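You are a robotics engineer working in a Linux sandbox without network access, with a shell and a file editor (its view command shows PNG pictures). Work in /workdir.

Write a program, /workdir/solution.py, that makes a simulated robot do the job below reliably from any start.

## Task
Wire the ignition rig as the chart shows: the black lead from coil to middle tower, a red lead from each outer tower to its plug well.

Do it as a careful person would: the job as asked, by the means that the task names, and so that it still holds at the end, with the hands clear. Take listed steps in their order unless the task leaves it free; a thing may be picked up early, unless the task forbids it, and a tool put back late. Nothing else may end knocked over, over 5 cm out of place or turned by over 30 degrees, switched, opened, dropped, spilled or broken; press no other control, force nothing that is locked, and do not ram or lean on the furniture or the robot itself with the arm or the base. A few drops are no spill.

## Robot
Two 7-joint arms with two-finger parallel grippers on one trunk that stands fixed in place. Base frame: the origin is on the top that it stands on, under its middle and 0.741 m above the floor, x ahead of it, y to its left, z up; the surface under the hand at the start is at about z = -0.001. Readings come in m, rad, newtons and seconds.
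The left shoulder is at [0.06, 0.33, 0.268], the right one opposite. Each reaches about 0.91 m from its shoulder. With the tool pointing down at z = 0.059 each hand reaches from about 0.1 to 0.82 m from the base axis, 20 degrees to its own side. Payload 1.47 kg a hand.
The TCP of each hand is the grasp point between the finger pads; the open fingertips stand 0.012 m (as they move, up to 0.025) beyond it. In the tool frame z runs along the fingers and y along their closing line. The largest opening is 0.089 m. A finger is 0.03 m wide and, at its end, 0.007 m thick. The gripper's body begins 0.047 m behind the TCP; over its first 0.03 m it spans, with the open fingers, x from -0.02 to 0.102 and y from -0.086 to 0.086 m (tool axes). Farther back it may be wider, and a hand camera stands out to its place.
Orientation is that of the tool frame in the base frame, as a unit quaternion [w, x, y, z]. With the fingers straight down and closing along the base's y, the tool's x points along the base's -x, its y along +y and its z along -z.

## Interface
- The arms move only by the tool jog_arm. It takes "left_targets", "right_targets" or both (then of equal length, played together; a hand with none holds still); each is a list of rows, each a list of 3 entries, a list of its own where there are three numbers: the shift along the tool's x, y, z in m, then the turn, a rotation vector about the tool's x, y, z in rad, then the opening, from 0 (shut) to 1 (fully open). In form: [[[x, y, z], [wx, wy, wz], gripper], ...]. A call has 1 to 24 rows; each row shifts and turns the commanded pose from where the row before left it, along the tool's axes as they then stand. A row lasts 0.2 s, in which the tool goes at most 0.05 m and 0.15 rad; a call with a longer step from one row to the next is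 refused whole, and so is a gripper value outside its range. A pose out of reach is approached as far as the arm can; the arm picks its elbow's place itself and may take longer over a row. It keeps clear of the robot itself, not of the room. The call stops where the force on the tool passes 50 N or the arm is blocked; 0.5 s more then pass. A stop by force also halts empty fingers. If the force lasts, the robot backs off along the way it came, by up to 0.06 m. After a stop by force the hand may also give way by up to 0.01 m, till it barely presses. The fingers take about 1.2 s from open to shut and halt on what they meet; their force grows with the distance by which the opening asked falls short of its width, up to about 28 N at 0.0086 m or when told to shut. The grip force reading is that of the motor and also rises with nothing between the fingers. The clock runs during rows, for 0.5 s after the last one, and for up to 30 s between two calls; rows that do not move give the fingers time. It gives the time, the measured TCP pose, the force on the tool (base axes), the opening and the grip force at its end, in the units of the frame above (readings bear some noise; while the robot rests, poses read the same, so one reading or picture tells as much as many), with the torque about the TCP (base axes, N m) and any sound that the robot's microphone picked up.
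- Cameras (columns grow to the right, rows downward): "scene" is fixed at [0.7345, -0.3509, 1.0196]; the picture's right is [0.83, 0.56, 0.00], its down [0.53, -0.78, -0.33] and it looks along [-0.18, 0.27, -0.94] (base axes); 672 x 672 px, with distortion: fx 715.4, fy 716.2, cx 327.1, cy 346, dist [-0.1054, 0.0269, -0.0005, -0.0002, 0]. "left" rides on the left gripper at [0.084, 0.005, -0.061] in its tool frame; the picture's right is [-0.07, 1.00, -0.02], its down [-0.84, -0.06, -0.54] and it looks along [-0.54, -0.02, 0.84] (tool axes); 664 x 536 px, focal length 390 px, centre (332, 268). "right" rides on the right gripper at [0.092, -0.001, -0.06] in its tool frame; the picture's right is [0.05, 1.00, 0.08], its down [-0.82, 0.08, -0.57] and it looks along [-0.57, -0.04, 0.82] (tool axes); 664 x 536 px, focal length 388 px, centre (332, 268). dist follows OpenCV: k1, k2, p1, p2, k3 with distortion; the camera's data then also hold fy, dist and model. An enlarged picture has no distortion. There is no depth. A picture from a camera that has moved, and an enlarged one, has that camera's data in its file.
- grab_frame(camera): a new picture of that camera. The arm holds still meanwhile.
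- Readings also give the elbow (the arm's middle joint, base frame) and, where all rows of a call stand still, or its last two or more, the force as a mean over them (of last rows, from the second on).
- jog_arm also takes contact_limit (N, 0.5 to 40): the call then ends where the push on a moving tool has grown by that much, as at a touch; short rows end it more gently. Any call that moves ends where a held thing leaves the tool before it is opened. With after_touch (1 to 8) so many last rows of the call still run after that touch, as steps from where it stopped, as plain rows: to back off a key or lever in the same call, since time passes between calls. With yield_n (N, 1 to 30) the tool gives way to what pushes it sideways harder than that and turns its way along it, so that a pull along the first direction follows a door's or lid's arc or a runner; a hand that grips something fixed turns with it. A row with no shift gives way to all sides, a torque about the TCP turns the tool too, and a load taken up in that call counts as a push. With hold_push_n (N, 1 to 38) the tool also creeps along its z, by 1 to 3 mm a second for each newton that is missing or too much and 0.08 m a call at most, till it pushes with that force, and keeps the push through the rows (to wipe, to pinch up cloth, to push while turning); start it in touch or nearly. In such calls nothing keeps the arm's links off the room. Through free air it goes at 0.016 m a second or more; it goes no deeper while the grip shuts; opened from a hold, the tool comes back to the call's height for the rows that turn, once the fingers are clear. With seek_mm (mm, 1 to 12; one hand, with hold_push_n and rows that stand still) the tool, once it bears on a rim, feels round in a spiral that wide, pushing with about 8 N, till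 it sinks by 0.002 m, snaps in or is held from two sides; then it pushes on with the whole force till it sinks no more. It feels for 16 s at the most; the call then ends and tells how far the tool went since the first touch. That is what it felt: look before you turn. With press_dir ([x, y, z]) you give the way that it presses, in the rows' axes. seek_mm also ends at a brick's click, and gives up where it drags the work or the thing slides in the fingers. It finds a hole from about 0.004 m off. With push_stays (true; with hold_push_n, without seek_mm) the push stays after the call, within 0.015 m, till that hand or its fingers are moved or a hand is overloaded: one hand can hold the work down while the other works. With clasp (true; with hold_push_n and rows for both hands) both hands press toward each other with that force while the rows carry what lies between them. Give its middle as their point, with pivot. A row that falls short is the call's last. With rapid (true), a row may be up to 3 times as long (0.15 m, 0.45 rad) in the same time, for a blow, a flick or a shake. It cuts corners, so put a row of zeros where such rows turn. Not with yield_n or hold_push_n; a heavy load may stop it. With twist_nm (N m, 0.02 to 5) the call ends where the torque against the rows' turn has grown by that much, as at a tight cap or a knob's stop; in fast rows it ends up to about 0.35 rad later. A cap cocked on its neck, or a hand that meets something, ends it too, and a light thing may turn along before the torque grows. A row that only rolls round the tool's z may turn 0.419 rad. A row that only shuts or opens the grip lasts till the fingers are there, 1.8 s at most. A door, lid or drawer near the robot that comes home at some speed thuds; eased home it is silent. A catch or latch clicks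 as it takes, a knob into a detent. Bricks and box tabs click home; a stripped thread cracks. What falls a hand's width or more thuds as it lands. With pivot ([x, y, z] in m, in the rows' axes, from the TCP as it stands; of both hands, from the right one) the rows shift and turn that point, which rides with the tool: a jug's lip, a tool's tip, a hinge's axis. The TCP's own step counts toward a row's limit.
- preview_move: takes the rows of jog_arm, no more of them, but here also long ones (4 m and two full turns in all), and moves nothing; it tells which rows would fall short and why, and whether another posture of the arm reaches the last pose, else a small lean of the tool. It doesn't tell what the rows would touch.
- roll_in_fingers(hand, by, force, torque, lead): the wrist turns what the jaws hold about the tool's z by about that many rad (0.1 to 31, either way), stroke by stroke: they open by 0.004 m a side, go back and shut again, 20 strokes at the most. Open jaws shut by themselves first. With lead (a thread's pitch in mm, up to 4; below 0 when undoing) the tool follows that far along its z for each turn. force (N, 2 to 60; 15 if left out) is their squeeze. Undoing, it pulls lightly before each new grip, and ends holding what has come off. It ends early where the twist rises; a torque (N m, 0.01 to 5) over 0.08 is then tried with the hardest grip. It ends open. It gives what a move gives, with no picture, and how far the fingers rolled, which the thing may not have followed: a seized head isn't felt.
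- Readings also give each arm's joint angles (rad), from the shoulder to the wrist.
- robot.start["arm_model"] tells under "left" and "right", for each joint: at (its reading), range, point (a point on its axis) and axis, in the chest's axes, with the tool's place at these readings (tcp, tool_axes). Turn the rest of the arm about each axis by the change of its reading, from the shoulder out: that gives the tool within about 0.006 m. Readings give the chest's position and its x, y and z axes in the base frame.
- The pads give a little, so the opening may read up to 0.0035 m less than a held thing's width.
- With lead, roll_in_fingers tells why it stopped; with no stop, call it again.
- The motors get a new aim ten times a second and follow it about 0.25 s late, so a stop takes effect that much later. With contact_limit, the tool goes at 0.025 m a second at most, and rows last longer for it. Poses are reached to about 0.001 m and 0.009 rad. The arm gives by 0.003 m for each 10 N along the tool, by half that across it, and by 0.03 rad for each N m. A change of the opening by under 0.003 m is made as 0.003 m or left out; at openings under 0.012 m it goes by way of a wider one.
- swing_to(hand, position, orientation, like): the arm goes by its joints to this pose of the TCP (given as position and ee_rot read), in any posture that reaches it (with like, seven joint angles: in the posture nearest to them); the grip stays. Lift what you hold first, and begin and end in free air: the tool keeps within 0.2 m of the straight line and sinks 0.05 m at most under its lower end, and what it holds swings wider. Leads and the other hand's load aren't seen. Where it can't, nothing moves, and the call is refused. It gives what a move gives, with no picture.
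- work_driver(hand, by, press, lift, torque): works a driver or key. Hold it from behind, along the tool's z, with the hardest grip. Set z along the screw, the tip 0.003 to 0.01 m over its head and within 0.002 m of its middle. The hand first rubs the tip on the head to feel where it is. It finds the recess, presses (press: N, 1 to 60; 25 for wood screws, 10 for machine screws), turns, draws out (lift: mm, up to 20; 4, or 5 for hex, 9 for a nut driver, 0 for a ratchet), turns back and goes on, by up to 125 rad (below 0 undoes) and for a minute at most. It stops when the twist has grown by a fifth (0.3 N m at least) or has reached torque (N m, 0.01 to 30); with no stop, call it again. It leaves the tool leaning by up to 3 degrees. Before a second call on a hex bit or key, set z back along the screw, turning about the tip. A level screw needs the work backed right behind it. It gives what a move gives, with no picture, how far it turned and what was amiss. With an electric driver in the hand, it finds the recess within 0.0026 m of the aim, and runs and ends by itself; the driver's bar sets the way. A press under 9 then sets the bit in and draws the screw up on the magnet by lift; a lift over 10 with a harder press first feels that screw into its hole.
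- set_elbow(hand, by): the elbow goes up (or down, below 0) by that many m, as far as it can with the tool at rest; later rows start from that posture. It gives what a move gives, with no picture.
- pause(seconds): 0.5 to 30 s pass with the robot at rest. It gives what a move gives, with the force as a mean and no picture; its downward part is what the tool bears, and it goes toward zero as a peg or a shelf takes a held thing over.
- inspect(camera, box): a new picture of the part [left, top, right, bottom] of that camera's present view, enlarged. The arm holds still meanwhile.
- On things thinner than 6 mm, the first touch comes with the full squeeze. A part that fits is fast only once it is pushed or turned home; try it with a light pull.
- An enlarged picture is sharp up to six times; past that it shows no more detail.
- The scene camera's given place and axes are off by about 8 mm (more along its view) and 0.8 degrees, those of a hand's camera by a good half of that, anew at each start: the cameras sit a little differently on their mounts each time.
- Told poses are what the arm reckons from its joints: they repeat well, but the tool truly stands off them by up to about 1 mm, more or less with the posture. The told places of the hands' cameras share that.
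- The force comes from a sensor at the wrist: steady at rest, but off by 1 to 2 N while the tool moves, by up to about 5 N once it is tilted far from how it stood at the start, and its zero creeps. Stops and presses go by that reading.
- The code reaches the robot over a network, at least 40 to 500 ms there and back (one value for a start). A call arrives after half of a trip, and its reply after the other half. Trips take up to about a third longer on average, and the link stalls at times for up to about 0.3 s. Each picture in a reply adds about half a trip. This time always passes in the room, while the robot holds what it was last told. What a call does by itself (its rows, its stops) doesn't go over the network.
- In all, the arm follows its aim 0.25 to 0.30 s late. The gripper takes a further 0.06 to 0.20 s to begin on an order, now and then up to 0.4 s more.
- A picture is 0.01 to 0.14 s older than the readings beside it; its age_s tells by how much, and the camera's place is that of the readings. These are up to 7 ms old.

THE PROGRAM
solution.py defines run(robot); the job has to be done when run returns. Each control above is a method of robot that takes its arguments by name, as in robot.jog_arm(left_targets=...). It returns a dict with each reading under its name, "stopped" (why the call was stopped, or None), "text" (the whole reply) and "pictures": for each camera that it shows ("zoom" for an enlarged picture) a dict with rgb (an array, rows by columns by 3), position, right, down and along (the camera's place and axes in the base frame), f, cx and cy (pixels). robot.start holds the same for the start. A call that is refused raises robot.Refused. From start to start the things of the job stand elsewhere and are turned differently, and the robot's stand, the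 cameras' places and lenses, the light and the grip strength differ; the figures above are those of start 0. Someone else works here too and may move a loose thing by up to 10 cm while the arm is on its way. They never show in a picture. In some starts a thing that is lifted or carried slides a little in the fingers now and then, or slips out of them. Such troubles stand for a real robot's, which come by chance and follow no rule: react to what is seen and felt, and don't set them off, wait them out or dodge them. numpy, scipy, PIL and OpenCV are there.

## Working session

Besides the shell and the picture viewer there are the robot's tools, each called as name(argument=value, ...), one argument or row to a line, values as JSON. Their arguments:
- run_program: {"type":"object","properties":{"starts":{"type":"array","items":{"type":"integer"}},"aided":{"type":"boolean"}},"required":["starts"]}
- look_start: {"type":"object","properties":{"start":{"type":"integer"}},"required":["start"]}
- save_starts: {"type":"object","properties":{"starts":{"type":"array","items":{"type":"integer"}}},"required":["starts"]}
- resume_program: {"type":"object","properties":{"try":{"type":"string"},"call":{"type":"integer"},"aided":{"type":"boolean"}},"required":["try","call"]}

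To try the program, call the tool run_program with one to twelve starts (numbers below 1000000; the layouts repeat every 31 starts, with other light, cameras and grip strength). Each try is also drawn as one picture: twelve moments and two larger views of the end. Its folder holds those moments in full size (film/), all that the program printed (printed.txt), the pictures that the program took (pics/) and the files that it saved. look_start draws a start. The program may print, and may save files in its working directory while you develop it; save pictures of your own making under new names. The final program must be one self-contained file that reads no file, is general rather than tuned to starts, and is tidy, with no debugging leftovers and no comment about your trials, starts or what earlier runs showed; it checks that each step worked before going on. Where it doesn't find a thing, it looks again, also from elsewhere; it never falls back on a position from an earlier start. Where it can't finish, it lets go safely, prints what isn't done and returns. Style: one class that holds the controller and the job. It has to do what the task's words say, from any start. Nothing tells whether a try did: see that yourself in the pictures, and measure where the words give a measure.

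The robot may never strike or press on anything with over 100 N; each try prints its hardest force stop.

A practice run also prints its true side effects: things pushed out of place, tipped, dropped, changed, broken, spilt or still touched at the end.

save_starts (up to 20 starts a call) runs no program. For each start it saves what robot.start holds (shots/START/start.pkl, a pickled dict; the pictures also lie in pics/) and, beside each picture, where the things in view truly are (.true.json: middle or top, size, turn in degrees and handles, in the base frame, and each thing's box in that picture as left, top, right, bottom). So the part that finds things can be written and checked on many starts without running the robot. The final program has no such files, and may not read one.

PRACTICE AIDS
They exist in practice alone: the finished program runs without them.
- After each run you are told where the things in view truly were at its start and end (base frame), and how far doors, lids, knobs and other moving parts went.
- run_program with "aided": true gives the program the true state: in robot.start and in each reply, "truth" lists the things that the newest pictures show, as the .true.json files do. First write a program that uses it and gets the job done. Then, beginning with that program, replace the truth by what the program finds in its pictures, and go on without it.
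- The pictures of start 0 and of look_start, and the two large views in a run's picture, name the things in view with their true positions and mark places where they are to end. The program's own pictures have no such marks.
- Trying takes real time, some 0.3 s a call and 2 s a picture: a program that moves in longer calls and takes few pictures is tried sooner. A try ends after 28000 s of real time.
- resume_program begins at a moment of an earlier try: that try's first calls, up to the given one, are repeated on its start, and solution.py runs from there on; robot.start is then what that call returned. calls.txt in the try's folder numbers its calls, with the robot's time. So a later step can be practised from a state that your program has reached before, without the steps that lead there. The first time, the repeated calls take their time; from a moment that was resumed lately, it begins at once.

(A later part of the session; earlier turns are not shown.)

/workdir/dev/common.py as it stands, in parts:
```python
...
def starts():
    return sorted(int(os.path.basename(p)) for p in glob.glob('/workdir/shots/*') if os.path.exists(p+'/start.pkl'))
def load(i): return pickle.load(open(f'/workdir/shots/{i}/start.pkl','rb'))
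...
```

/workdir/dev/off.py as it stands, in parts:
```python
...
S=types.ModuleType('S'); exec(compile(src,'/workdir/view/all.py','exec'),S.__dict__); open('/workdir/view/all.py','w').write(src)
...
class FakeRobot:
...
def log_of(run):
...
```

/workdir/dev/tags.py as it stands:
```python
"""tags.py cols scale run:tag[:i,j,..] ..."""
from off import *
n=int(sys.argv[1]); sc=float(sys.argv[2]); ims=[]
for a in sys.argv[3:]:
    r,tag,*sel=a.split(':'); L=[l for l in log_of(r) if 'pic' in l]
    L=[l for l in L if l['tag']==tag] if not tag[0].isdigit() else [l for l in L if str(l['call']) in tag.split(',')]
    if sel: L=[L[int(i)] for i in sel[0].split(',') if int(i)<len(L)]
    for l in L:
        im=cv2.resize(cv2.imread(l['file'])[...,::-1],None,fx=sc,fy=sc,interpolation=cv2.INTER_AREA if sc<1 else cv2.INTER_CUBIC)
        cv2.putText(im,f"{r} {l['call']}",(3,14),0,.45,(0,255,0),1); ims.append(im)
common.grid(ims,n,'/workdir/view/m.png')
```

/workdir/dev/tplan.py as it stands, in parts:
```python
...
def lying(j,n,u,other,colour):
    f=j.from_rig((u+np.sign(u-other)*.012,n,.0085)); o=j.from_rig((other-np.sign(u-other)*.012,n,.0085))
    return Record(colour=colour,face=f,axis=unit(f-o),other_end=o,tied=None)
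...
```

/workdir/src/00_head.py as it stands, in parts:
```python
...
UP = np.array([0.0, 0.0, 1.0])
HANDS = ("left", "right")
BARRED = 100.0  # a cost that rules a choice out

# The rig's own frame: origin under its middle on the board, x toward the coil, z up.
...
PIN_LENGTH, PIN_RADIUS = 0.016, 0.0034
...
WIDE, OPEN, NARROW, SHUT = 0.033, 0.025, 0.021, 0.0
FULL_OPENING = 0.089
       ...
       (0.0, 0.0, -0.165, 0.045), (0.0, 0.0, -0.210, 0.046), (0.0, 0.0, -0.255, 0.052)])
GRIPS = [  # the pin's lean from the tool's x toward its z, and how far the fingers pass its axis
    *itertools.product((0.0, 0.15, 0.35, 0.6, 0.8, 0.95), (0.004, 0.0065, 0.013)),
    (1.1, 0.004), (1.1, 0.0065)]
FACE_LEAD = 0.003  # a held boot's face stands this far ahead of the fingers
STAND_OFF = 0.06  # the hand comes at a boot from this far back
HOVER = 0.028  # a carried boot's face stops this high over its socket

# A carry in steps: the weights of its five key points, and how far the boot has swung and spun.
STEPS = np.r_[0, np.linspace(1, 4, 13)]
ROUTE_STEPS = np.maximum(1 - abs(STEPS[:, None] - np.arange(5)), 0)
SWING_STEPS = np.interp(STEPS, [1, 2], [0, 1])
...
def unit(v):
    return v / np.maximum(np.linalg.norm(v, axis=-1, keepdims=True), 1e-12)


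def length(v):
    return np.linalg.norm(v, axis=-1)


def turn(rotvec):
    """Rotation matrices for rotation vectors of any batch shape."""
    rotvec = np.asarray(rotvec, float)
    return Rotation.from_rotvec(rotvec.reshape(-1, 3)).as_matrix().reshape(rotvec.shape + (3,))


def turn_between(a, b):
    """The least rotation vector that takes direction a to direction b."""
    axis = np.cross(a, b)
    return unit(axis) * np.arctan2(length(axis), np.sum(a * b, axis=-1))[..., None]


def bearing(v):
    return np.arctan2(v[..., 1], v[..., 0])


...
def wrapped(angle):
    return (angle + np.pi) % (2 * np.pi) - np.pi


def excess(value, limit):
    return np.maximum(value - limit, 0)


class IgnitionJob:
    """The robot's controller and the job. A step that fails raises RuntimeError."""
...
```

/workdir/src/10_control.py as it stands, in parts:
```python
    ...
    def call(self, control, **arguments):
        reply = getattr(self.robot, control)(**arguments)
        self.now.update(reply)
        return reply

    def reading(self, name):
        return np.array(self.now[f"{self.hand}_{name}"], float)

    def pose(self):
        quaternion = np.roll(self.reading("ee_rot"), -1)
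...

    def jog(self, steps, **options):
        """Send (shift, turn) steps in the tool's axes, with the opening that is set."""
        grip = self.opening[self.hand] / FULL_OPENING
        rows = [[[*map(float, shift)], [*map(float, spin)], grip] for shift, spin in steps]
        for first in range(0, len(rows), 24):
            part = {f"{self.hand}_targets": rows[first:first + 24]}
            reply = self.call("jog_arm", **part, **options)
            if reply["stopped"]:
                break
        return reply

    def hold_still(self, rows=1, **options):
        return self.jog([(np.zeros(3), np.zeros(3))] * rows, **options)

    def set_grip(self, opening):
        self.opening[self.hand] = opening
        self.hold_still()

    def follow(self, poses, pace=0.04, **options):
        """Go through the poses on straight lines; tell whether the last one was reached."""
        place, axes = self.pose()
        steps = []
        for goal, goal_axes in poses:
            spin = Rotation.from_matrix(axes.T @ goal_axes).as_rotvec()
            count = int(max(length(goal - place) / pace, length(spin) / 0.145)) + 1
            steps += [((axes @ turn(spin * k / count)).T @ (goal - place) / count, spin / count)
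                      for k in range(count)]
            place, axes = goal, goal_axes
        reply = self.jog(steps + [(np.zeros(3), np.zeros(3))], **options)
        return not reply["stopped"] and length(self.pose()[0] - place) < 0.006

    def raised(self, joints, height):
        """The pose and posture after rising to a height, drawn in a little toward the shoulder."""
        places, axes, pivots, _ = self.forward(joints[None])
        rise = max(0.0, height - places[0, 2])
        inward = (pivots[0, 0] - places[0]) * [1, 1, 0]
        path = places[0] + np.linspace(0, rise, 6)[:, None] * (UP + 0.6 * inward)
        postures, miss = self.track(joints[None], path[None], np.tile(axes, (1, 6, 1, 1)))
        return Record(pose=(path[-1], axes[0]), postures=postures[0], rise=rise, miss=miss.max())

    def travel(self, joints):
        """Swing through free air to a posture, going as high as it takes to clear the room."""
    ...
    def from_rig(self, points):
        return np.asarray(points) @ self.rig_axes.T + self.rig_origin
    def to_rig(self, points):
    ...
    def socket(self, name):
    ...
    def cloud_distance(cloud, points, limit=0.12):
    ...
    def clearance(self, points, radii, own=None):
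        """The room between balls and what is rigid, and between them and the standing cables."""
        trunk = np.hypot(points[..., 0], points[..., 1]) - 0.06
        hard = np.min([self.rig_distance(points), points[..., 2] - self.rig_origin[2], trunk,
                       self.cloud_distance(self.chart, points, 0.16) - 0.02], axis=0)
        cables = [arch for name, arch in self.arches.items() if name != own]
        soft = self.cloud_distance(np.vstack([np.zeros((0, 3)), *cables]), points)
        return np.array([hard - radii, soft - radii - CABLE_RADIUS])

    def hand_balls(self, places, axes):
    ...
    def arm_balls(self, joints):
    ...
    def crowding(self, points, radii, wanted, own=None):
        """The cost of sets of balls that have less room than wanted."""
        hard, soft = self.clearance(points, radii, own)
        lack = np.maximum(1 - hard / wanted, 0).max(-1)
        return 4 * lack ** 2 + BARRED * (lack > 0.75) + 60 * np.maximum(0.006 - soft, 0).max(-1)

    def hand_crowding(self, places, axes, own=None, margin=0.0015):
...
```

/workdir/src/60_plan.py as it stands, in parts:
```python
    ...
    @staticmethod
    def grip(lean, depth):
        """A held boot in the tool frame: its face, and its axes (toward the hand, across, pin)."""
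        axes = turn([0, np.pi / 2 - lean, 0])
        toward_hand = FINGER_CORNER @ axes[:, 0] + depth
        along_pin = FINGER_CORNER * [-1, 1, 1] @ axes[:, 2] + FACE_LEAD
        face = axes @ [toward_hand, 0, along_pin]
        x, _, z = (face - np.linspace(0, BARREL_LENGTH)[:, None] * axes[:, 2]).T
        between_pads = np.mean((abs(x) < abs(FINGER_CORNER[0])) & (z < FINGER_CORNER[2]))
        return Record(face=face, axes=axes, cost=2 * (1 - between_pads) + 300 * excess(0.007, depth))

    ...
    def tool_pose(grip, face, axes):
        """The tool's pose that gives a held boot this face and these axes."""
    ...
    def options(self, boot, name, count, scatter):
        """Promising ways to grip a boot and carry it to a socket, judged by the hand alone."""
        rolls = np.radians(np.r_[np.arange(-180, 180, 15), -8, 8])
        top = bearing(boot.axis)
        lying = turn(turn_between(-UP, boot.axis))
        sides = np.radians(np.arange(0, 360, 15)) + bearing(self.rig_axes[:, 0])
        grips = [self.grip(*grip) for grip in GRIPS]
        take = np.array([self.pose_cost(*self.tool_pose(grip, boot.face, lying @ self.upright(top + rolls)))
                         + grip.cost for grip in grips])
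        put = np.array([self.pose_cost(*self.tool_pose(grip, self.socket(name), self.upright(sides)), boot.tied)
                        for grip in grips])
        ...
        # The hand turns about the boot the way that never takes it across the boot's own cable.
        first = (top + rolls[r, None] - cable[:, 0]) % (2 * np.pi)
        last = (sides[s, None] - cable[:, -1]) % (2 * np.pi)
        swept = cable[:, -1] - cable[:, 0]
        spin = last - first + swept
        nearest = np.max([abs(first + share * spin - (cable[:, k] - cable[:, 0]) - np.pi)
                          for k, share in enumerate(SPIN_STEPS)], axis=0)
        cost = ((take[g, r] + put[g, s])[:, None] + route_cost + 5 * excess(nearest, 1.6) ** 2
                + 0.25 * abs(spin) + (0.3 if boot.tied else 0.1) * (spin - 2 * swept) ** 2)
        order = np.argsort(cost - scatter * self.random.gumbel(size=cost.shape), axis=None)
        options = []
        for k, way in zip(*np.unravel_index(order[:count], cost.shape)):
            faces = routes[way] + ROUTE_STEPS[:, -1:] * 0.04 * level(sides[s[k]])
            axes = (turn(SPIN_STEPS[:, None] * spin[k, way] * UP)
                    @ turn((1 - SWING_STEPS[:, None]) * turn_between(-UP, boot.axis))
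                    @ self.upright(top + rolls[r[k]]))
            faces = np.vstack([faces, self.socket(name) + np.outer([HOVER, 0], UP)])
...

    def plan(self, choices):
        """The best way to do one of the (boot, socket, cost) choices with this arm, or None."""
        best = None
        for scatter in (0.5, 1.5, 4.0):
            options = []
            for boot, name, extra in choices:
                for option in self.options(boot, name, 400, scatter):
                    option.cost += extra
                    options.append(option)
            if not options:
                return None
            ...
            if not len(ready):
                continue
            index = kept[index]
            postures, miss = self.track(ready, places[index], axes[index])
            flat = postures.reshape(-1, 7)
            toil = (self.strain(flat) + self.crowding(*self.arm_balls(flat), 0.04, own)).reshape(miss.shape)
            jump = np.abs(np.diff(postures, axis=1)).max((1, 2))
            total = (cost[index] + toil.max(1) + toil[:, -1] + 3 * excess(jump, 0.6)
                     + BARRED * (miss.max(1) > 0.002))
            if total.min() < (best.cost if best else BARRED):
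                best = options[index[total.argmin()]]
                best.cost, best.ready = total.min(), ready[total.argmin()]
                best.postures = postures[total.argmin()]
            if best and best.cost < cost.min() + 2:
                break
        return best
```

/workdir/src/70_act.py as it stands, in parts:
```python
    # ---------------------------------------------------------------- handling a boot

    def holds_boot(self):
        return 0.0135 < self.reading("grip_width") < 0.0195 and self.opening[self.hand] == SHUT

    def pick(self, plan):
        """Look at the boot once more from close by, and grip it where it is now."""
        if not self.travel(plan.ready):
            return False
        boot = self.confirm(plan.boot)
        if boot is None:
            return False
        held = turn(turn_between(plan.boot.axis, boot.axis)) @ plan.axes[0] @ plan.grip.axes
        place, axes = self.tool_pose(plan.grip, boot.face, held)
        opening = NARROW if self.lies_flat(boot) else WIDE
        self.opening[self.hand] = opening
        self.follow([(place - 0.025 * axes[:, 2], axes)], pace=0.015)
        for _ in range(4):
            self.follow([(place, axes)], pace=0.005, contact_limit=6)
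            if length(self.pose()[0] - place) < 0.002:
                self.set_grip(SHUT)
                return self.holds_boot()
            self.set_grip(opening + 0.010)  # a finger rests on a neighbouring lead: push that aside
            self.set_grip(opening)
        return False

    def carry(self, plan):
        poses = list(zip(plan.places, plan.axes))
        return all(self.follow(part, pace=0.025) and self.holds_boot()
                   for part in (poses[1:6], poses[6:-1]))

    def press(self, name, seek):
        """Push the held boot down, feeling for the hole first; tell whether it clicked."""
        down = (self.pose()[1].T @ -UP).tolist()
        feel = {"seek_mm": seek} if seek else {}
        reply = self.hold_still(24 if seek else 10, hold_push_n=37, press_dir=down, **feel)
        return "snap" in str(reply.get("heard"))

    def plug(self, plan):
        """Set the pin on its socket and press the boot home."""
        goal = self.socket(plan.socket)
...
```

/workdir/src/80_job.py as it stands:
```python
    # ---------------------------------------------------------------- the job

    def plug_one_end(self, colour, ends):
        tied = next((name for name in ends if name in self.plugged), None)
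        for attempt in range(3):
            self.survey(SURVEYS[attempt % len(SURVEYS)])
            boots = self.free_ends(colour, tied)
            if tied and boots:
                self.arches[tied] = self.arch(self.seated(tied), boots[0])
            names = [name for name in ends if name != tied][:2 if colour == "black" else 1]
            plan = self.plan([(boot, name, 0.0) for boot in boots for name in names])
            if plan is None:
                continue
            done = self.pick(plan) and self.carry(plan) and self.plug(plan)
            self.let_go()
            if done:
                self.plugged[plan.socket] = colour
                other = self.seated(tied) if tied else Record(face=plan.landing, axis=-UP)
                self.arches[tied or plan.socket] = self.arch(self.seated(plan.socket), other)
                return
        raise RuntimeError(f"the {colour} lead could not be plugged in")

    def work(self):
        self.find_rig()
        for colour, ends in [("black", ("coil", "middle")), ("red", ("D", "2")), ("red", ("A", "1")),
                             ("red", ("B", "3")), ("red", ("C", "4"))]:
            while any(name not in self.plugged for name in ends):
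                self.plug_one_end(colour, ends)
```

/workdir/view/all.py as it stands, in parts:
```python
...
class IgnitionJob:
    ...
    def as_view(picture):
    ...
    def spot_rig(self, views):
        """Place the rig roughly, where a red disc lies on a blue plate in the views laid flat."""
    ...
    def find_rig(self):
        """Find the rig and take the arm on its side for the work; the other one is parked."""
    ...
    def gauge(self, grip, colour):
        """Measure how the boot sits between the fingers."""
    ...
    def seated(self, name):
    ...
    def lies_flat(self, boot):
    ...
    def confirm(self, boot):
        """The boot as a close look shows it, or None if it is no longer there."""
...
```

View /workdir/start0/pics/000_scene.png

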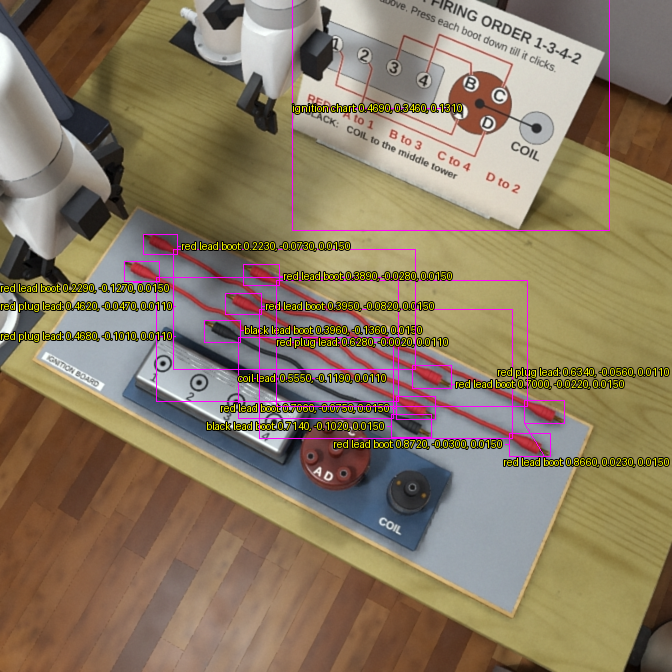

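View /workdir/runs/012_start0/film.png

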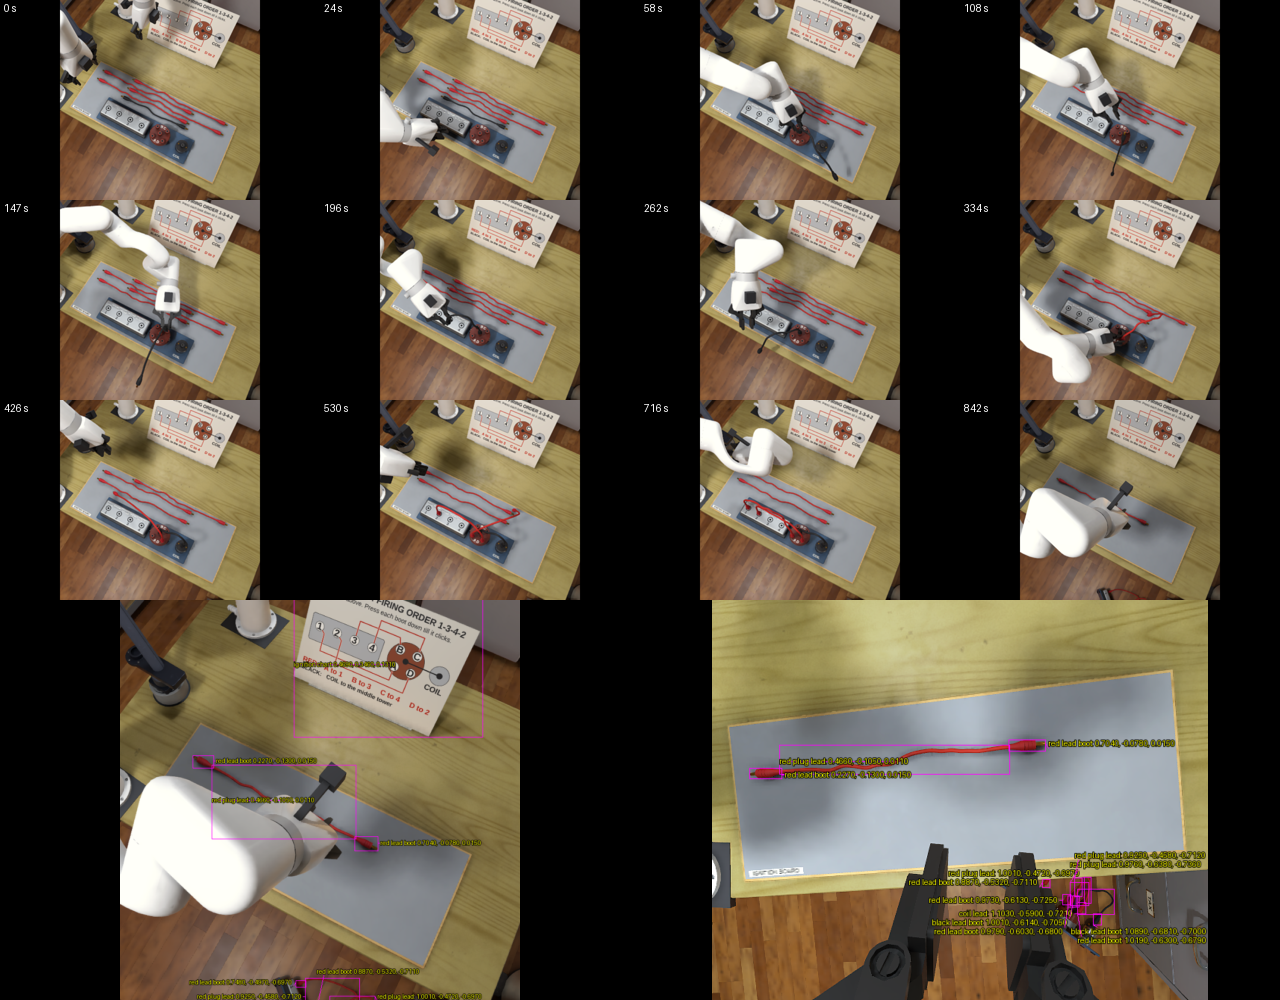

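```bash
cd /workdir/dev; python tags.py 4 0.55 012_start0:scene; python - <<'E'
from off import *
L=log_of('012_start0')
print([(l['call']) for l in L if l.get('tag')=='survey'])
E
```

```text
[22, 25, 28, 31, 57, 60, 63, 66, 69, 87, 90, 93, 96, 122, 125, 128, 131, 134, 152, 155, 158, 161, 181, 184, 187, 190, 216, 219, 222, 225, 228, 246, 249, 252, 255, 273, 276, 279, 282, 298, 301, 304, 307, 310, 336, 339, 342, 345, 363, 366, 369, 372, 390, 393, 396, 399, 427, 430, 433, 436, 439, 442, 445, 448, 451]
```

```bash
cd /workdir/dev; python tags.py 2 1.0 012_start0:390,393,396,399
```

```text
(no output)
```

View /workdir/view/m.png

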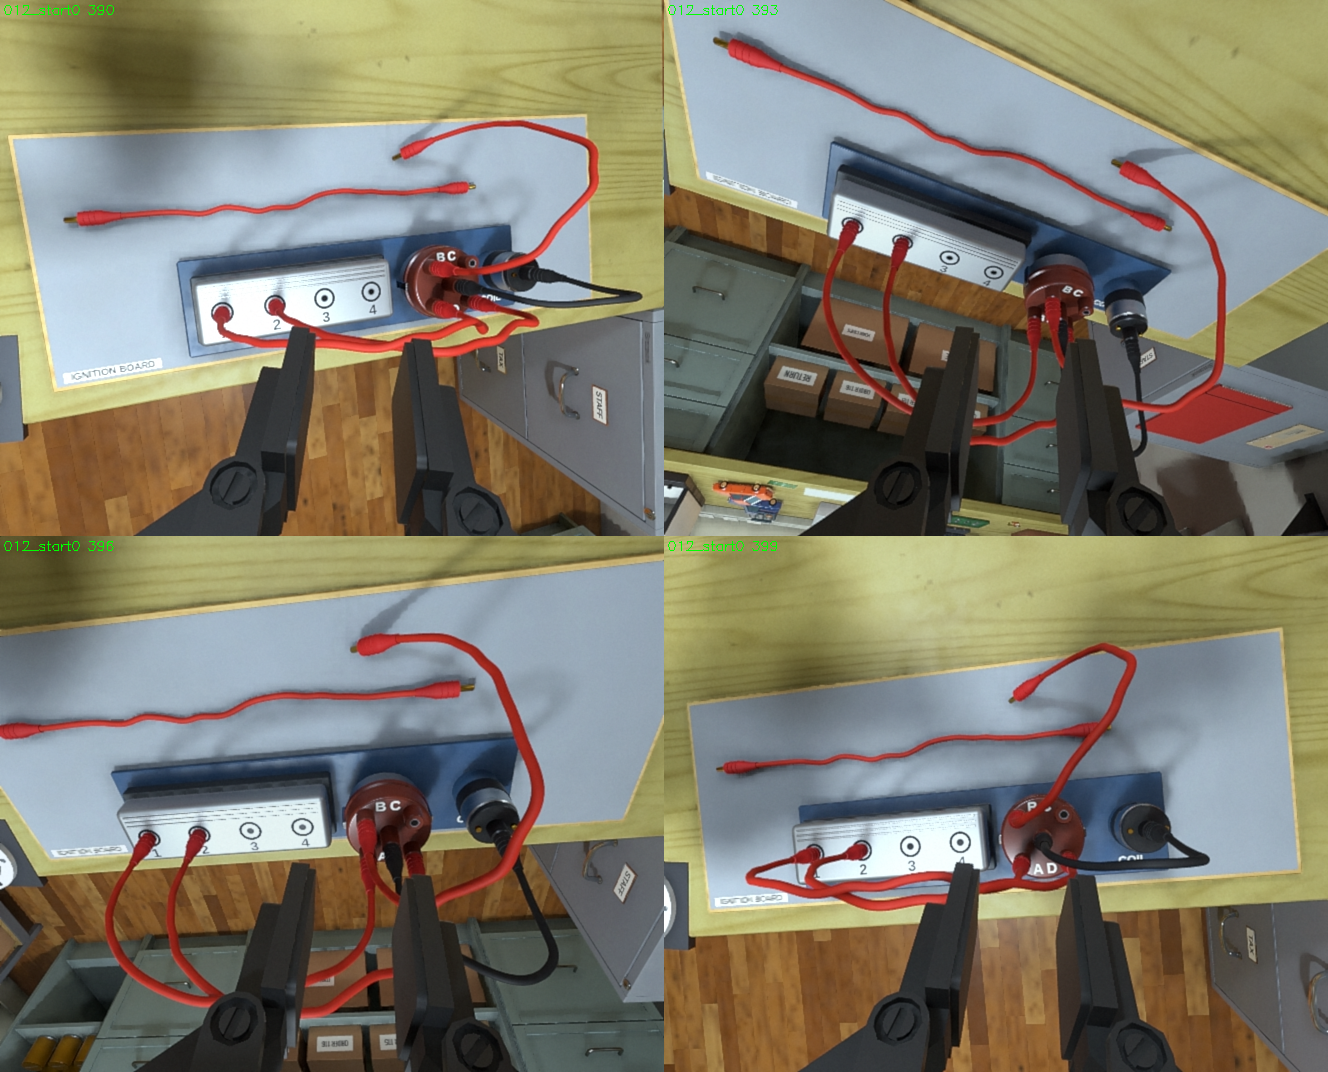

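```bash
cd /workdir; grep -l preview runs/*/calls.txt; grep -h -i -A3 preview runs/*/printed.txt | head -20 | cut -c1-400; sed -n 289,293p runs/012_start0/calls.txt | cut -c1-400; cat dev/tplan.py; python - <<'E'
import pickle
s=pickle.load(open('/workdir/runs/012_start0/start.pkl','rb'))
print(list(s)); print(s['arm_model']['right']['range'])
for t in s['truth']: 
    if 'chart' in t['name'] or 'rig' in t['name']: print(t)
E
```

```text
runs/005_start1/calls.txt
289 556.8 s jog_arm
290 560.6 s jog_arm
291 562.0 s jog_arm
292 563.2 s jog_arm
293 564.9 s jog_arm
from off import *
import time
def lying(j,n,u,other,colour):
    f=j.from_rig((u+np.sign(u-other)*.012,n,.0085)); o=j.from_rig((other-np.sign(u-other)*.012,n,.0085))
    return Record(colour=colour,face=f,axis=unit(f-o),other_end=o,tied=None)
def desc(j,p):
    if p is None: return print(None)
    yaw=bearing(j.rig_axes[:,0])
    print(p.socket,'boot',j.to_rig(p.boot.face)*1000,'cost %.2f'%p.cost,'lean %.0f'%np.degrees(np.arcsin(p.grip.axes[2,2])),'flip' if p.grip.axes[0,2]<0 else '','gc %.1f'%p.grip.cost,'side %.0f'%np.degrees(wrapped(p.side-yaw)),'keys',(j.to_rig(p.faces[[5,9,13]])*1000).round().tolist(),'rollz %.2f'%p.axes[0][2,1]); print('   ',p.ready,p.postures[-1])
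if __name__=='__main__':
  for r in ['010_start1','010_start2','010_start12','010_start15']:
    L=log_of(r); j=job_for(r,L[-1]); print(r,j.rig_origin,j.shoulder())
    for name in('coil','middle'):
      for u in(-.16,.16):
        t=time.time(); desc(j,j.plan([(lying(j,.096,u,-u,'black'),name,0)])); print('   t',round(time.time()-t,1))
['stopped', 'text', 't', 'left_position', 'left_ee_rot', 'left_contact_force', 'left_moment', 'left_grip_width', 'left_grasp_force', 'left_joint angles', 'left_elbow', 'right_position', 'right_ee_rot', 'right_contact_force', 'right_moment', 'right_grip_width', 'right_grasp_force', 'right_joint angles', 'right_elbow', 'chest position', 'chest axes', 'truth', 'pictures', 'arm_model']
[[-3.05433, 3.05433], [-2.02458, 2.05949], [-3.05433, 3.05433], [-0.05236, 3.15905], [-3.05433, 3.05433], [-1.65806, 3.10669], [-3.05433, 3.05433]]
{'name': 'ignition chart', 'centre': [0.469, 0.346, 0.131], 'size': [0.42, 0.2, 0.265], 'yaw': 6.0, 'tilt': 0, 'foot_top_z': [-0.001, 0.264]}
```

```bash
cd /workdir; grep -n -i -B1 -A3 preview runs/005_start1/solution.py | head -30 | cut -c1-260; head -c 2500 runs/005_start1/printed.txt; cat dev/emu.py; cd dev; python - <<'E'
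from off import *
L=log_of('012_start0')
for l in L:
    if 282<=l['call']<=296: print(l['call'],l.get('kind'),l.get('tag'),l['q'])
E
```

```text
108-    z=b.zoomat(h,P,.08); print({k:v for k,v in z.items() if k!='rgb'},z['rgb'].shape)
109:    o=robot.preview_move(right_targets=[[[0,0,-.1],[0,0,0],1],[[0,0,0],[0,0,2.],1],[[0,0,0],[0,0,2.],1],[[0,0,.8],[0,0,0],1]]); print(o)
110-    th=np.radians(55); R=tool(d,th)
111-    b.setgrip(h,.32)
112-    # touch the free board to find the finger corner
move left [0.3  0.3  0.35] err [0.3 0.2 1. ] None F [0.0, 0.0, -0.3] q [0.386, -0.815, -0.154, 2.34, -0.113, 1.611, -2.868] None t 3.0 real 3
swing [ 0.439 -0.269  0.251] [ 0.11 -0.67  0.06  2.76 -0.01  0.53  0.1 ] -> [0.117, -0.672, 0.061, 2.763, -0.016, 0.525, 0.101] [-0.3  0.2  0. ] None 7.0 real 7
move right [ 0.2101 -0.288   0.151 ] err [76.3  7.2 34.2] [-0.001  0.004  0.   ] F [-0.5, 0.7, 0.4] q [1.173, -2.021, -0.665, 3.161, -1.126, 1.735, 0.962] None t 9.4 real 10
move right [ 0.3696 -0.2749  0.151 ] err [-0.6 -1.  -0.9] [ 0.004  0.008 -0.002] F [-0.9, 0.5, 0.5] q [1.223, -1.616, -1.121, 3.009, -1.574, 1.407, 1.04] None t 11.1 real 12
move right [ 0.4892 -0.2651  0.151 ] err [0.3 1.1 1.2] [ 0.    -0.007 -0.003] F [-1.1, 0.5, 0.2] q [1.613, -1.468, -1.306, 2.625, -1.751, 1.346, 1.082] None t 12.8 real 14
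move right [ 0.5888 -0.2569  0.151 ] err [-0.1  0.6 -0.1] [ 0.004 -0.001  0.006] F [-0.9, 0.9, 0.2] q [1.883, -1.436, -1.403, 2.285, -1.799, 1.316, 1.004] None t 14.4 real 16
move right [ 0.6885 -0.2487  0.151 ] err [ 0.6 -0.7 -0.1] [-0.002  0.001  0.002] F [-0.9, 0.6, 0.4] q [2.14, -1.447, -1.468, 1.906, -1.815, 1.276, 0.878] None t 16.2 real 19
move right [ 0.6288 -0.1332  0.151 ] err [-0.5 -0.4  0.5] [ 0.002 -0.001 -0.001] F [-1.1, 1.0, 0.3] q [2.306, -1.375, -1.464, 2.026, -1.829, 1.358, 1.171] None t 17.8 real 21
move right [ 0.6    -0.1546  0.049 ] err [-1.6  3.  -0.3] [-0.001 -0.001  0.001] F [-2.8, 3.7, 1.7] q [2.215, -1.48, -1.656, 2.171, -2.046, 1.26, 1.265] None t 19.3 real 23
{'position': array([ 0.6406, -0.1431,  0.1479]), 'right': array([ 0.1041, -0.9916, -0.0771]), 'down': array([-0.9945, -0.1049,  0.0067]), 'along': array([-0.0146,  0.0759, -0.997 ]), 'f': 988.3, 'cx': 148.4, 'cy': 624.1, 'age_s': 0.045} (536, 664, 3)
{'stopped': None, 'text': 'right hand would fall short: row 3, 4 (row 3: joint 1, 7 at its end (1 is at the shoulder); short by 0.002 m and 1.815 rad; no clear posture reaches the last pose from here)', 'right hand would fall short': 'row 3, 4 (row 3: joint 1, 7 at its end (1 is at the shoulder); short by 0.002 m and 1.815 rad; no clear posture reaches the last pose from here)', 'truth': [{'name': 'coil lead', 'centre': [0.531, -0.166, 0.005], 'corners': [[0.661, -0.155, 0.009], [0.401, -0.176, 0.009], [0.401, -0.176, 0.009], [0.661, -0.155, 0.009]], 'top_z': 0.009}, {'name': 'black lead boot', 'centre': [0.371, -0.178, 0.009], 'size': [0.017, 0.017, 0.056], 'yaw': 98.0, 'tilt': 90, 'foot_top_z': [0.001, 0.018]}, {'namefrom common import *
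from base import *
import re
k=Kin(load(1),'right')
for run in ['004','005','006','007','008']:
    qs=[np.array(eval(m)) for m in re.findall(r'(?: q|->) (\[[^\]]*\])',''.join(l for l in open(f'../runs/{run}_start1/printed.txt') if not l.startswith('move left')))]
    for a,b in zip(qs,qs[1:]):
        if np.abs(a-b).max()<.2: continue
        p0,R0,_,_=k.fk(a); p1,R1,P1,_=k.fk(b); w=Rot.from_matrix(R0[0].T@R1[0]).as_rotvec(); q=a
        for t in np.linspace(0,1,21)[1:]:
            q,e=k.ik(p0[0]+(p1[0]-p0[0])*t,R0[0]@Rot.from_rotvec(w*t).as_matrix(),q,4,0)
        print(run,np.round(b-a,2),'dev',np.round(b-q[0],2),np.round((P1[0,3]-k.fk(q)[2][0,3])*1000))
282 None survey [ 0.129  0.424 -0.232  1.061  0.672  1.693 -1.487]
282 plan None [ 0.129  0.424 -0.232  1.061  0.672  1.693 -1.487]
284 confirm None [ 0.188  0.846  0.55   1.342 -0.913  0.918 -1.592]
285 None confirm [ 0.188  0.846  0.55   1.342 -0.913  0.918 -1.592]
294 None scene [-1.361  1.658  1.7    2.609 -1.555  0.942 -3.063]
```

```bash
cd /workdir; cp -r src view/src_013; python - <<'E'
import re
def sub(f,a,b):
    p='src/'+f; s=open(p).read(); assert s.count(a)==1,(f,a,s.count(a)); open(p,'w').write(s.replace(a,b))
sub('00_head.py','''GRIPS = [  # the pin's lean from the tool's x toward its z, and how far the fingers pass its axis
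    *itertools.product((0.0, 0.15, 0.35, 0.6, 0.8, 0.95), (0.004, 0.0065, 0.013)),
    (1.1, 0.004), (1.1, 0.0065)]
FACE_LEAD = 0.003  # a held boot's face stands this far ahead of the fingers
''','''# A grip: the pin's lean from the tool's x toward its z, how far the fingers pass the boot's axis,
# and how far its face stands ahead of them.
GRIPS = [*itertools.product((0.0, 0.15, 0.35, 0.6, 0.8, 0.95), (0.005, 0.007, 0.013), (0.003,)),
         *itertools.product((0.6, 0.8, 0.95, 1.1), (0.005, 0.007), (-0.005,))]
''')
sub('60_plan.py','def grip(lean, depth):','def grip(lean, depth, ahead):')
sub('60_plan.py','@ axes[:, 2] + FACE_LEAD','@ axes[:, 2] + ahead')
sub('60_plan.py','cost=2 * (1 - between_pads) + 300 * excess(0.007, depth))','cost=8 * (1 - between_pads) ** 2 + 300 * excess(0.007, depth))')
sub('60_plan.py','np.arange(-180, 180, 15), -8, 8]','np.arange(-180, 180, 15), -8, -4, 4, 8]')
sub('60_plan.py','(0.3 if boot.tied else 0.1) * (spin - 2 * swept) ** 2','0.08 * (spin - 2 * swept) ** 2')
sub('10_control.py','''        cables = [arch for name, arch in self.arches.items() if name != own]
        soft = self.cloud_distance(np.vstack([np.zeros((0, 3)), *cables]), points)
''','''        loops = [np.linspace(arch, arch[::-1], 20)[:10].reshape(-1, 3)
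                 for name, arch in self.arches.items() if name != own]
        soft = self.cloud_distance(np.vstack([np.zeros((0, 3)), *loops]), points)
''')
sub('10_control.py','and between them and the standing cables."""','and between them and the cables\' loops."""')
sub('10_control.py','''        return 4 * lack ** 2 + BARRED * (lack > 0.75) + 60 * np.maximum(0.006 - soft, 0).max(-1)
''','''        caught = excess(0.006, soft).max(-1)
        return 4 * lack ** 2 + 60 * caught + 500 * excess(caught, 0.024) + BARRED * (lack > 0.75)
''')
sub('10_control.py','''    def jog(self, steps, **options):
        """Send (shift, turn) steps in the tool's axes, with the opening that is set."""
        grip = self.opening[self.hand] / FULL_OPENING
        rows = [[[*map(float, shift)], [*map(float, spin)], grip] for shift, spin in steps]
        for first in range(0, len(rows), 24):
            part = {f"{self.hand}_targets": rows[first:first + 24]}
            reply = self.call("jog_arm", **part, **options)
''','''    def jog(self, steps, control="jog_arm", **options):
        """Send (shift, turn) steps in the tool's axes, with the opening that is set."""
        grip = self.opening[self.hand] / FULL_OPENING
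        rows = [[[*map(float, shift)], [*map(float, spin)], grip] for shift, spin in steps]
        for first in range(0, len(rows), 24):
            reply = self.call(control, **{f"{self.hand}_targets": rows[first:first + 24]}, **options)
''')
sub('10_control.py','''    def hold_still(self, rows=1, **options):
        return self.jog([(np.zeros(3), np.zeros(3))] * rows, **options)

    def set_grip(self, opening):
        self.opening[self.hand] = opening
        self.hold_still()

    def follow(self, poses, pace=0.04, **options):
        """Go through the poses on straight lines; tell whether the last one was reached."""
        place, axes = self.pose()
        steps = []
        for goal, goal_axes in poses:
            spin = Rotation.from_matrix(axes.T @ goal_axes).as_rotvec()
            count = int(max(length(goal - place) / pace, length(spin) / 0.145)) + 1
            steps += [((axes @ turn(spin * k / count)).T @ (goal - place) / count, spin / count)
                      for k in range(count)]
            place, axes = goal, goal_axes
        reply = self.jog(steps + [(np.zeros(3), np.zeros(3))], **options)
        return not reply["stopped"] and length(self.pose()[0] - place) < 0.006
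''','''    def set_grip(self, opening):
        self.opening[self.hand] = opening
        self.jog([STILL])

    def steps_through(self, poses, pace, turn_pace):
        place, axes = self.pose()
        steps = []
        for goal, goal_axes in poses:
            spin = Rotation.from_matrix(axes.T @ goal_axes).as_rotvec()
            count = int(max(length(goal - place) / pace, length(spin) / turn_pace)) + 1
            steps += [((axes @ turn(spin * k / count)).T @ (goal - place) / count, spin / count)
                      for k in range(count)]
            place, axes = goal, goal_axes
        return steps

    def follow(self, poses, pace=0.04, **options):
        """Go through the poses on straight lines; tell whether the last one was reached."""
        reply = self.jog(self.steps_through(poses, pace, 0.145) + [STILL], **options)
        (place, axes), (goal, goal_axes) = self.pose(), poses[-1]
        return not reply["stopped"] and length(place - goal) < 0.006 and abs(axes - goal_axes).max() < 0.06

    def can_follow(self, poses):
        reply = self.jog(self.steps_through(poses, np.inf, np.inf), "preview_move")
        return not str(reply.get(f"{self.hand} hand would fall short")).startswith("row")
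''')
sub('00_head.py','''HANDS = ("left", "right")
''','''HANDS = ("left", "right")
STILL = (np.zeros(3), np.zeros(3))
''')
open('src/70_act.py','w').write('''    # ---------------------------------------------------------------- handling a boot

    def holds_boot(self):
        return 0.0135 < self.reading("grip_width") < 0.0195 and self.opening[self.hand] == SHUT

    def reach_for(self, choices):
        """Go to the start of the best plan that the arm agrees to follow; give that plan, or None."""
        refused = []
        for _ in range(4):
            plan = self.plan(choices, refused)
            if plan is None:
                break
            if self.travel(plan.ready) and self.can_follow([*zip(plan.places, plan.axes)]):
                return plan
            refused.append(plan)
        return None

    def pick(self, plan):
        """Look at the boot once more from close by, and grip it where it is now."""
        boot = self.confirm(plan.boot)
        if boot is None:
            return False
        held = turn(turn_between(plan.boot.axis, boot.axis)) @ plan.axes[0] @ plan.grip.axes
        place, axes = self.tool_pose(plan.grip, boot.face, held)
        opening = self.opening[self.hand] = NARROW if self.lies_flat(boot) else WIDE
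        self.follow([(place - 0.025 * axes[:, 2], axes)], pace=0.015)
        for _ in range(3):
            self.follow([(place, axes)], pace=0.005, contact_limit=6)
            if 0.0015 < length(self.pose()[0] - place) < 0.008:
                self.opening[self.hand] += 0.008  # a finger rests on the next lead: push that aside
                self.follow([(place, axes)], pace=0.001)
            if length(self.pose()[0] - place) < 0.0025:
                self.set_grip(SHUT)
                return self.holds_boot()
            self.set_grip(opening + 0.012)
            self.set_grip(opening)
        return False

    def carry(self, plan):
        poses = [*zip(plan.places, plan.axes)]
        return all(self.follow(part, pace=0.025) and self.holds_boot()
                   for part in (poses[1:6], poses[6:-1]))

    def press(self, grip, goal):
        """Push the held boot down step by step, giving way sideways, and take the load off again.

        Tell whether it clicked, and how high over the socket its face came to stand."""
        (start, axes), rest = self.pose(), self.reading("contact_force")
        shift, aim = -0.008 * UP, start
        for _ in range(20):
            reply = self.jog([(axes.T @ shift / 2, np.zeros(3))] * 2 + [STILL])
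            aim = aim + shift
            place, load = self.pose()[0], self.reading("contact_force") - rest
            height = (place + axes @ grip.face - goal)[2]
            clicked = "snap" in str(reply.get("heard"))
            most = RIM_PUSH if height > ON_RIM else FULL_PUSH
            if clicked or reply["stopped"] or load[2] > most or height < -0.008:
                break
            shift = np.append(np.clip(load[:2] / 3000, -0.002, 0.002), -0.004)
        if not reply["stopped"]:
            self.jog([(axes.T @ (place - aim) / 3, np.zeros(3))] * 3 + [STILL])
        return clicked, height

    def plug(self, plan):
        """Set the pin in its socket, feeling round for the hole if need be, and press it home."""
        goal, upright = self.socket(plan.socket), self.upright(plan.side)
        for _ in range(3):
            grip = self.gauge(plan.grip, plan.boot.colour)
            if grip.body < 0.25 or grip.pin < 0.2:
                return False
            for offset in PROBES:
                poses = [self.tool_pose(grip, goal + upright @ offset + (PIN_LENGTH + 0.003) * UP, upright)]
                place, axes = self.pose()
                poses.insert(0, (place + excess(poses[0][0][2], place[2]) * UP, axes))
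                self.follow(poses, pace=0.008)
                clicked, height = self.press(grip, goal)
                if clicked:
                    return True
                if height < ON_RIM or not self.holds_boot():
                    break
            place, axes = self.pose()
            self.follow([(place + (HOVER - height) * UP, axes)], pace=0.005)
            if not self.holds_boot():
                break
        return False

    def put_back(self, plan):
        """Go back along the carry from wherever it ended, and lay the boot down if it is held."""
        reached = length(plan.places[:-1] - self.pose()[0]).argmin()
        poses = [*zip(plan.places, plan.axes)][reached:0:-1]
        if poses and self.holds_boot():
            self.follow(poses + [(plan.places[0] + 0.008 * UP, plan.axes[0])], pace=0.025)
        self.let_go()

    def let_go(self, aside=0.0):
        """Open the fingers and draw the hand back along them, then aside from the rig's length."""
        self.set_grip(OPEN)
        place, axes = self.pose()
        back = 0.005 * UP - STAND_OFF * axes[:, 2]
        aside = aside * np.sign(self.to_rig(place + 3 * back)[1]) * self.rig_axes[:, 1]
        self.follow([(place + back, axes), (place + 1.7 * back + aside, axes)], pace=0.018)

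''')
sub('00_head.py','''HOVER = 0.028  # a carried boot's face stops this high over its socket
''','''HOVER = 0.028  # a carried boot's face stops this high over its socket
ON_RIM = 0.0135  # a pushed boot whose face stays higher than this has missed the hole
RIM_PUSH, FULL_PUSH = 7.0, 39.0  # newtons
PROBES = 0.0025 * np.array([(0, 0, 0), (1, 0, 0), (-1, 0, 0), (0, 1, 0), (0, -1, 0), (2, 0, 0), (-2, 0, 0)])
''')
sub('60_plan.py','''    def plan(self, choices):
        """The best way to do one of the (boot, socket, cost) choices with this arm, or None."""
''','''    def plan(self, choices, refused=()):
        """The best way to do one of the (boot, socket, cost) choices, unlike the refused; or None."""
''')
sub('60_plan.py','''                     + BARRED * (miss.max(1) > 0.002))
''','''                     + BARRED * (miss.max(1) > 0.002))
            for other in refused:
                total += 10 * (abs(postures - other.postures).max((1, 2)) < 0.7)
''')
open('src/80_job.py','w').write('''    # ---------------------------------------------------------------- the job

    def plug_one_end(self, colour, ends):
        tied = next((name for name in ends if name in self.plugged), None)
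        names = [name for name in ends if name != tied][:2 if colour == "black" else 1]
        for _ in range(4):
            boots = self.seek_ends(colour, tied)
            if tied and boots:
                self.arches[tied] = self.arch(self.seated(tied), boots[0])
            plan = self.reach_for([(boot, name, 0.0) for boot in boots for name in names])
            if plan is None:
                continue
            if not (self.pick(plan) and self.carry(plan) and self.plug(plan)):
                self.put_back(plan)
                continue
            self.let_go(aside=0.06)
            self.plugged[plan.socket] = colour
            other = self.seated(tied) if tied else Record(face=plan.landing, axis=-UP)
            self.arches[tied or plan.socket] = self.arch(self.seated(plan.socket), other)
            return
        raise RuntimeError(f"the {colour} lead could not be plugged in")

    def work(self):
        self.find_rig()
        for colour, ends in [("black", ("coil", "middle")), ("red", ("D", "2")), ("red", ("A", "1")),
                             ("red", ("B", "3")), ("red", ("C", "4"))]:
            while any(name not in self.plugged for name in ends):
                self.plug_one_end(colour, ends)
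''')
E
cat > dev/ed.py <<'E'
def sub(f,a,b):
    p='/workdir/'+(f if '/' in f else 'src/'+f); s=open(p).read(); assert s.count(a)==1,(f,a[:60],s.count(a)); open(p,'w').write(s.replace(a,b))
def meth(f,name,new):
    """replace a whole method"""
    import re
    p='/workdir/'+(f if '/' in f else 'src/'+f); s=open(p).read()
    m=re.search(r'(    @staticmethod\n)?    def '+name+r'\(.*?(?=\n    (def |@|# ---)|\Z)',s,re.S); assert m,name
    tail=s[m.end():]
    open(p,'w').write(s[:m.start()]+new.rstrip('\n')+('\n' if tail else '\n\n')+tail if new else s[:m.start()]+tail.lstrip('\n'))
E
cat > dev/dry.py <<'E'
"""dry.py starts...: plan the whole job on the true layout with predicted landings"""
from off import *
import time
from tplan import lying
def rig_of(i):
    j=S.IgnitionJob(FakeRobot(common.load(i)))
    j.spot_rig([j.as_view(p) for p in j.robot.start['pictures'].values()]); j.rig_origin[2]=.008
    j.hand='right' if j.rig_origin[1]<0 else 'left'
    j.chart=j.from_rig(np.array([*itertools.product(np.arange(-.3,.22,.03),[.5,.55],np.arange(0,.27,.03))]))
    return j
def desc(j,p):
    if p is None: return 'NONE'
    yaw=bearing(j.rig_axes[:,0]); own=p.boot.tied
    soft=j.clearance(*j.hand_balls(p.places,p.axes),own)[1].min(); arm=j.clearance(*j.arm_balls(p.postures),own)[1].min()
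    r=lambda v:(j.to_rig(v)*1000).round().astype(int).tolist()
    return ' '.join(map(str,['%6s'%p.socket,r(p.boot.face),'c%.1f'%p.cost,'lean%.0f'%np.degrees(np.arcsin(p.grip.axes[2,2])),'gc%.1f'%p.grip.cost,'side%.0f'%np.degrees(wrapped(p.side-yaw)),r(p.faces[[5,9]]),'soft %.0f %.0f'%(soft*1e3,arm*1e3),'' if own else r(p.landing)[:2]])).replace(', ',',')
if __name__=='__main__':
  for i in map(int,sys.argv[1:]):
    j=rig_of(i); print('==',i,j.hand,j.rig_origin,np.degrees(bearing(j.rig_axes[:,0])).round())
    leads={'black':[(.096,-.16,.16)],'red':[(.123,-.325,.155),(.177,-.325,.155),(.150,-.155,.325),(.204,-.155,.325)]}
    for colour,ends in [("black", ("coil", "middle")), ("red", ("D", "2")), ("red", ("A", "1")),("red", ("B", "3")), ("red", ("C", "4"))]:
        B=[(lying(j,n,*e,colour),(n,a,b)) for n,a,b in leads[colour] for e in((a,b),(b,a))]
        t=time.time(); p=j.plan([(b,name,0) for b,_ in B for name in ends[:2 if colour=='black' else 1]]); print(desc(j,p),'%.0fs'%(time.time()-t))
        if not p: break
        leads[colour].remove([l for b,l in B if b is p.boot][0]); j.plugged[p.socket]=colour
        s=j.socket(p.socket); d=(p.landing-s)*[1,1,0]; r=np.clip(length(d),.17,.24)
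        f=s+unit(d)*(r if colour=='red' else .2); f[2]=j.rig_origin[2]+(.014 if colour=='red' else .12)
        b=Record(colour=colour,face=f,axis=unit(unit(d)*.6-UP),tied=p.socket,other_end=s)
        j.arches[p.socket]=j.arch(j.seated(p.socket),b)
        q=j.plan([(b,[e for e in ends if e!=p.socket][0],0)]); print(desc(j,q))
        if not q: break
        j.plugged[q.socket]=colour; j.arches[p.socket]=j.arch(j.seated(p.socket),j.seated(q.socket))
E
cd dev; export OMP_NUM_THREADS=1 OPENBLAS_NUM_THREADS=1; (python dry.py 0 12 > ../view/a.txt 2>&1 &  python dry.py 2 9 > ../view/b.txt 2>&1; wait); cat ../view/a.txt ../view/b.txt
```

```text
== 0 right [ 0.56  -0.209  0.008] 6.0
middle [-172,96,8] c9.2 lean9 gc0.8 side135 [[-52,96,157],[41,114,157]] soft 64 51 [122,96] 3s
  coil [157,186,120] c2.5 lean9 gc0.2 side120 [[139,140,151],[167,70,151]] soft 64 51 
     D [-167,204,8] c9.3 lean34 gc1.3 side-135 [[-187,204,182],[6,144,182]] soft 5 51 [165,204] 10s
     2 [165,204,14] c3.2 lean34 gc1.0 side135 [[153,155,110],[11,78,110]] soft 64 51 
     A [-167,150,8] c42.4 lean54 gc1.3 side-150 [[-47,150,222],[49,119,222]] soft -13 -66 [282,150] 9s
     1 [249,125,14] c5.2 lean54 gc1.7 side120 [[210,94,110],[10,47,110]] soft 20 51 
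     B [-337,123,8] c6.4 lean46 gc1.4 side150 [[-217,123,147],[-78,73,147]] soft 2 12 [150,123] 8s
     3 [174,151,14] c4.1 lean34 gc1.0 side105 [[141,113,110],[36,57,110]] soft -5 51 
     C [-337,177,8] c16.9 lean54 gc3.3 side105 [[-217,177,147],[-77,34,147]] soft 14 51 [150,177] 4s
     4 [153,188,14] c3.6 lean34 gc1.0 side105 [[140,140,110],[65,70,110]] soft -5 51 
== 12 right [ 0.536 -0.35   0.008] -10.0
middle [-172,96,8] c8.7 lean34 gc3.1 side-165 [[-52,96,157],[-8,-18,157]] soft 64 51 [122,96] 3s
  coil [157,186,120] c2.5 lean9 gc0.2 side120 [[139,140,151],[167,70,151]] soft 64 51 
     D [-337,177,8] c11.1 lean46 gc3.5 side-120 [[-217,177,147],[-54,77,147]] soft 10 51 [150,177] 11s
     2 [150,177,14] c3.2 lean34 gc1.0 side120 [[150,177,110],[10,89,110]] soft 64 51 
     A [-167,204,8] c10.5 lean34 gc1.3 side135 [[-117,204,147],[-127,-9,147]] soft -14 36 [189,178] 11s
     1 [189,178,14] c4.0 lean34 gc1.0 side120 [[130,85,110],[-30,42,110]] soft 15 51 
     B [-167,150,8] c4.9 lean9 gc0.8 side135 [[-187,150,147],[-97,26,147]] soft 7 51 [180,150] 3s
     3 [180,150,14] c4.1 lean34 gc1.0 side105 [[145,114,110],[38,57,110]] soft -5 51 
     C [-337,123,8] c12.6 lean46 gc3.5 side120 [[-217,123,147],[-39,142,147]] soft 6 51 [150,123] 5s
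     4 [174,181,14] c3.7 lean34 gc1.0 side105 [[155,135,110],[72,67,110]] soft -5 51 
== 2 left [0.53  0.209 0.008] 176.0
middle [172,96,8] c4.2 lean9 gc0.8 side45 [[122,96,157],[104,48,157]] soft 64 51 [-52,96] 1s
  coil [-79,115,120] c2.9 lean63 gc0.7 side60 [[-38,86,151],[79,43,151]] soft 64 51 
NONE 9s
== 9 left [0.565 0.315 0.008] 180.0
middle [172,96,8] c4.8 lean9 gc0.8 side45 [[122,96,157],[104,48,157]] soft 64 51 [-52,96] 1s
  coil [-79,115,120] c2.8 lean63 gc0.7 side75 [[-38,86,151],[79,43,151]] soft 64 51 
     D [-167,204,8] c13.5 lean63 gc2.6 side-120 [[-47,204,147],[31,90,147]] soft 4 51 [320,204] 8s
     2 [272,152,14] c4.0 lean34 gc1.0 side75 [[238,116,110],[54,58,110]] soft 44 51 
NONE 9s
```

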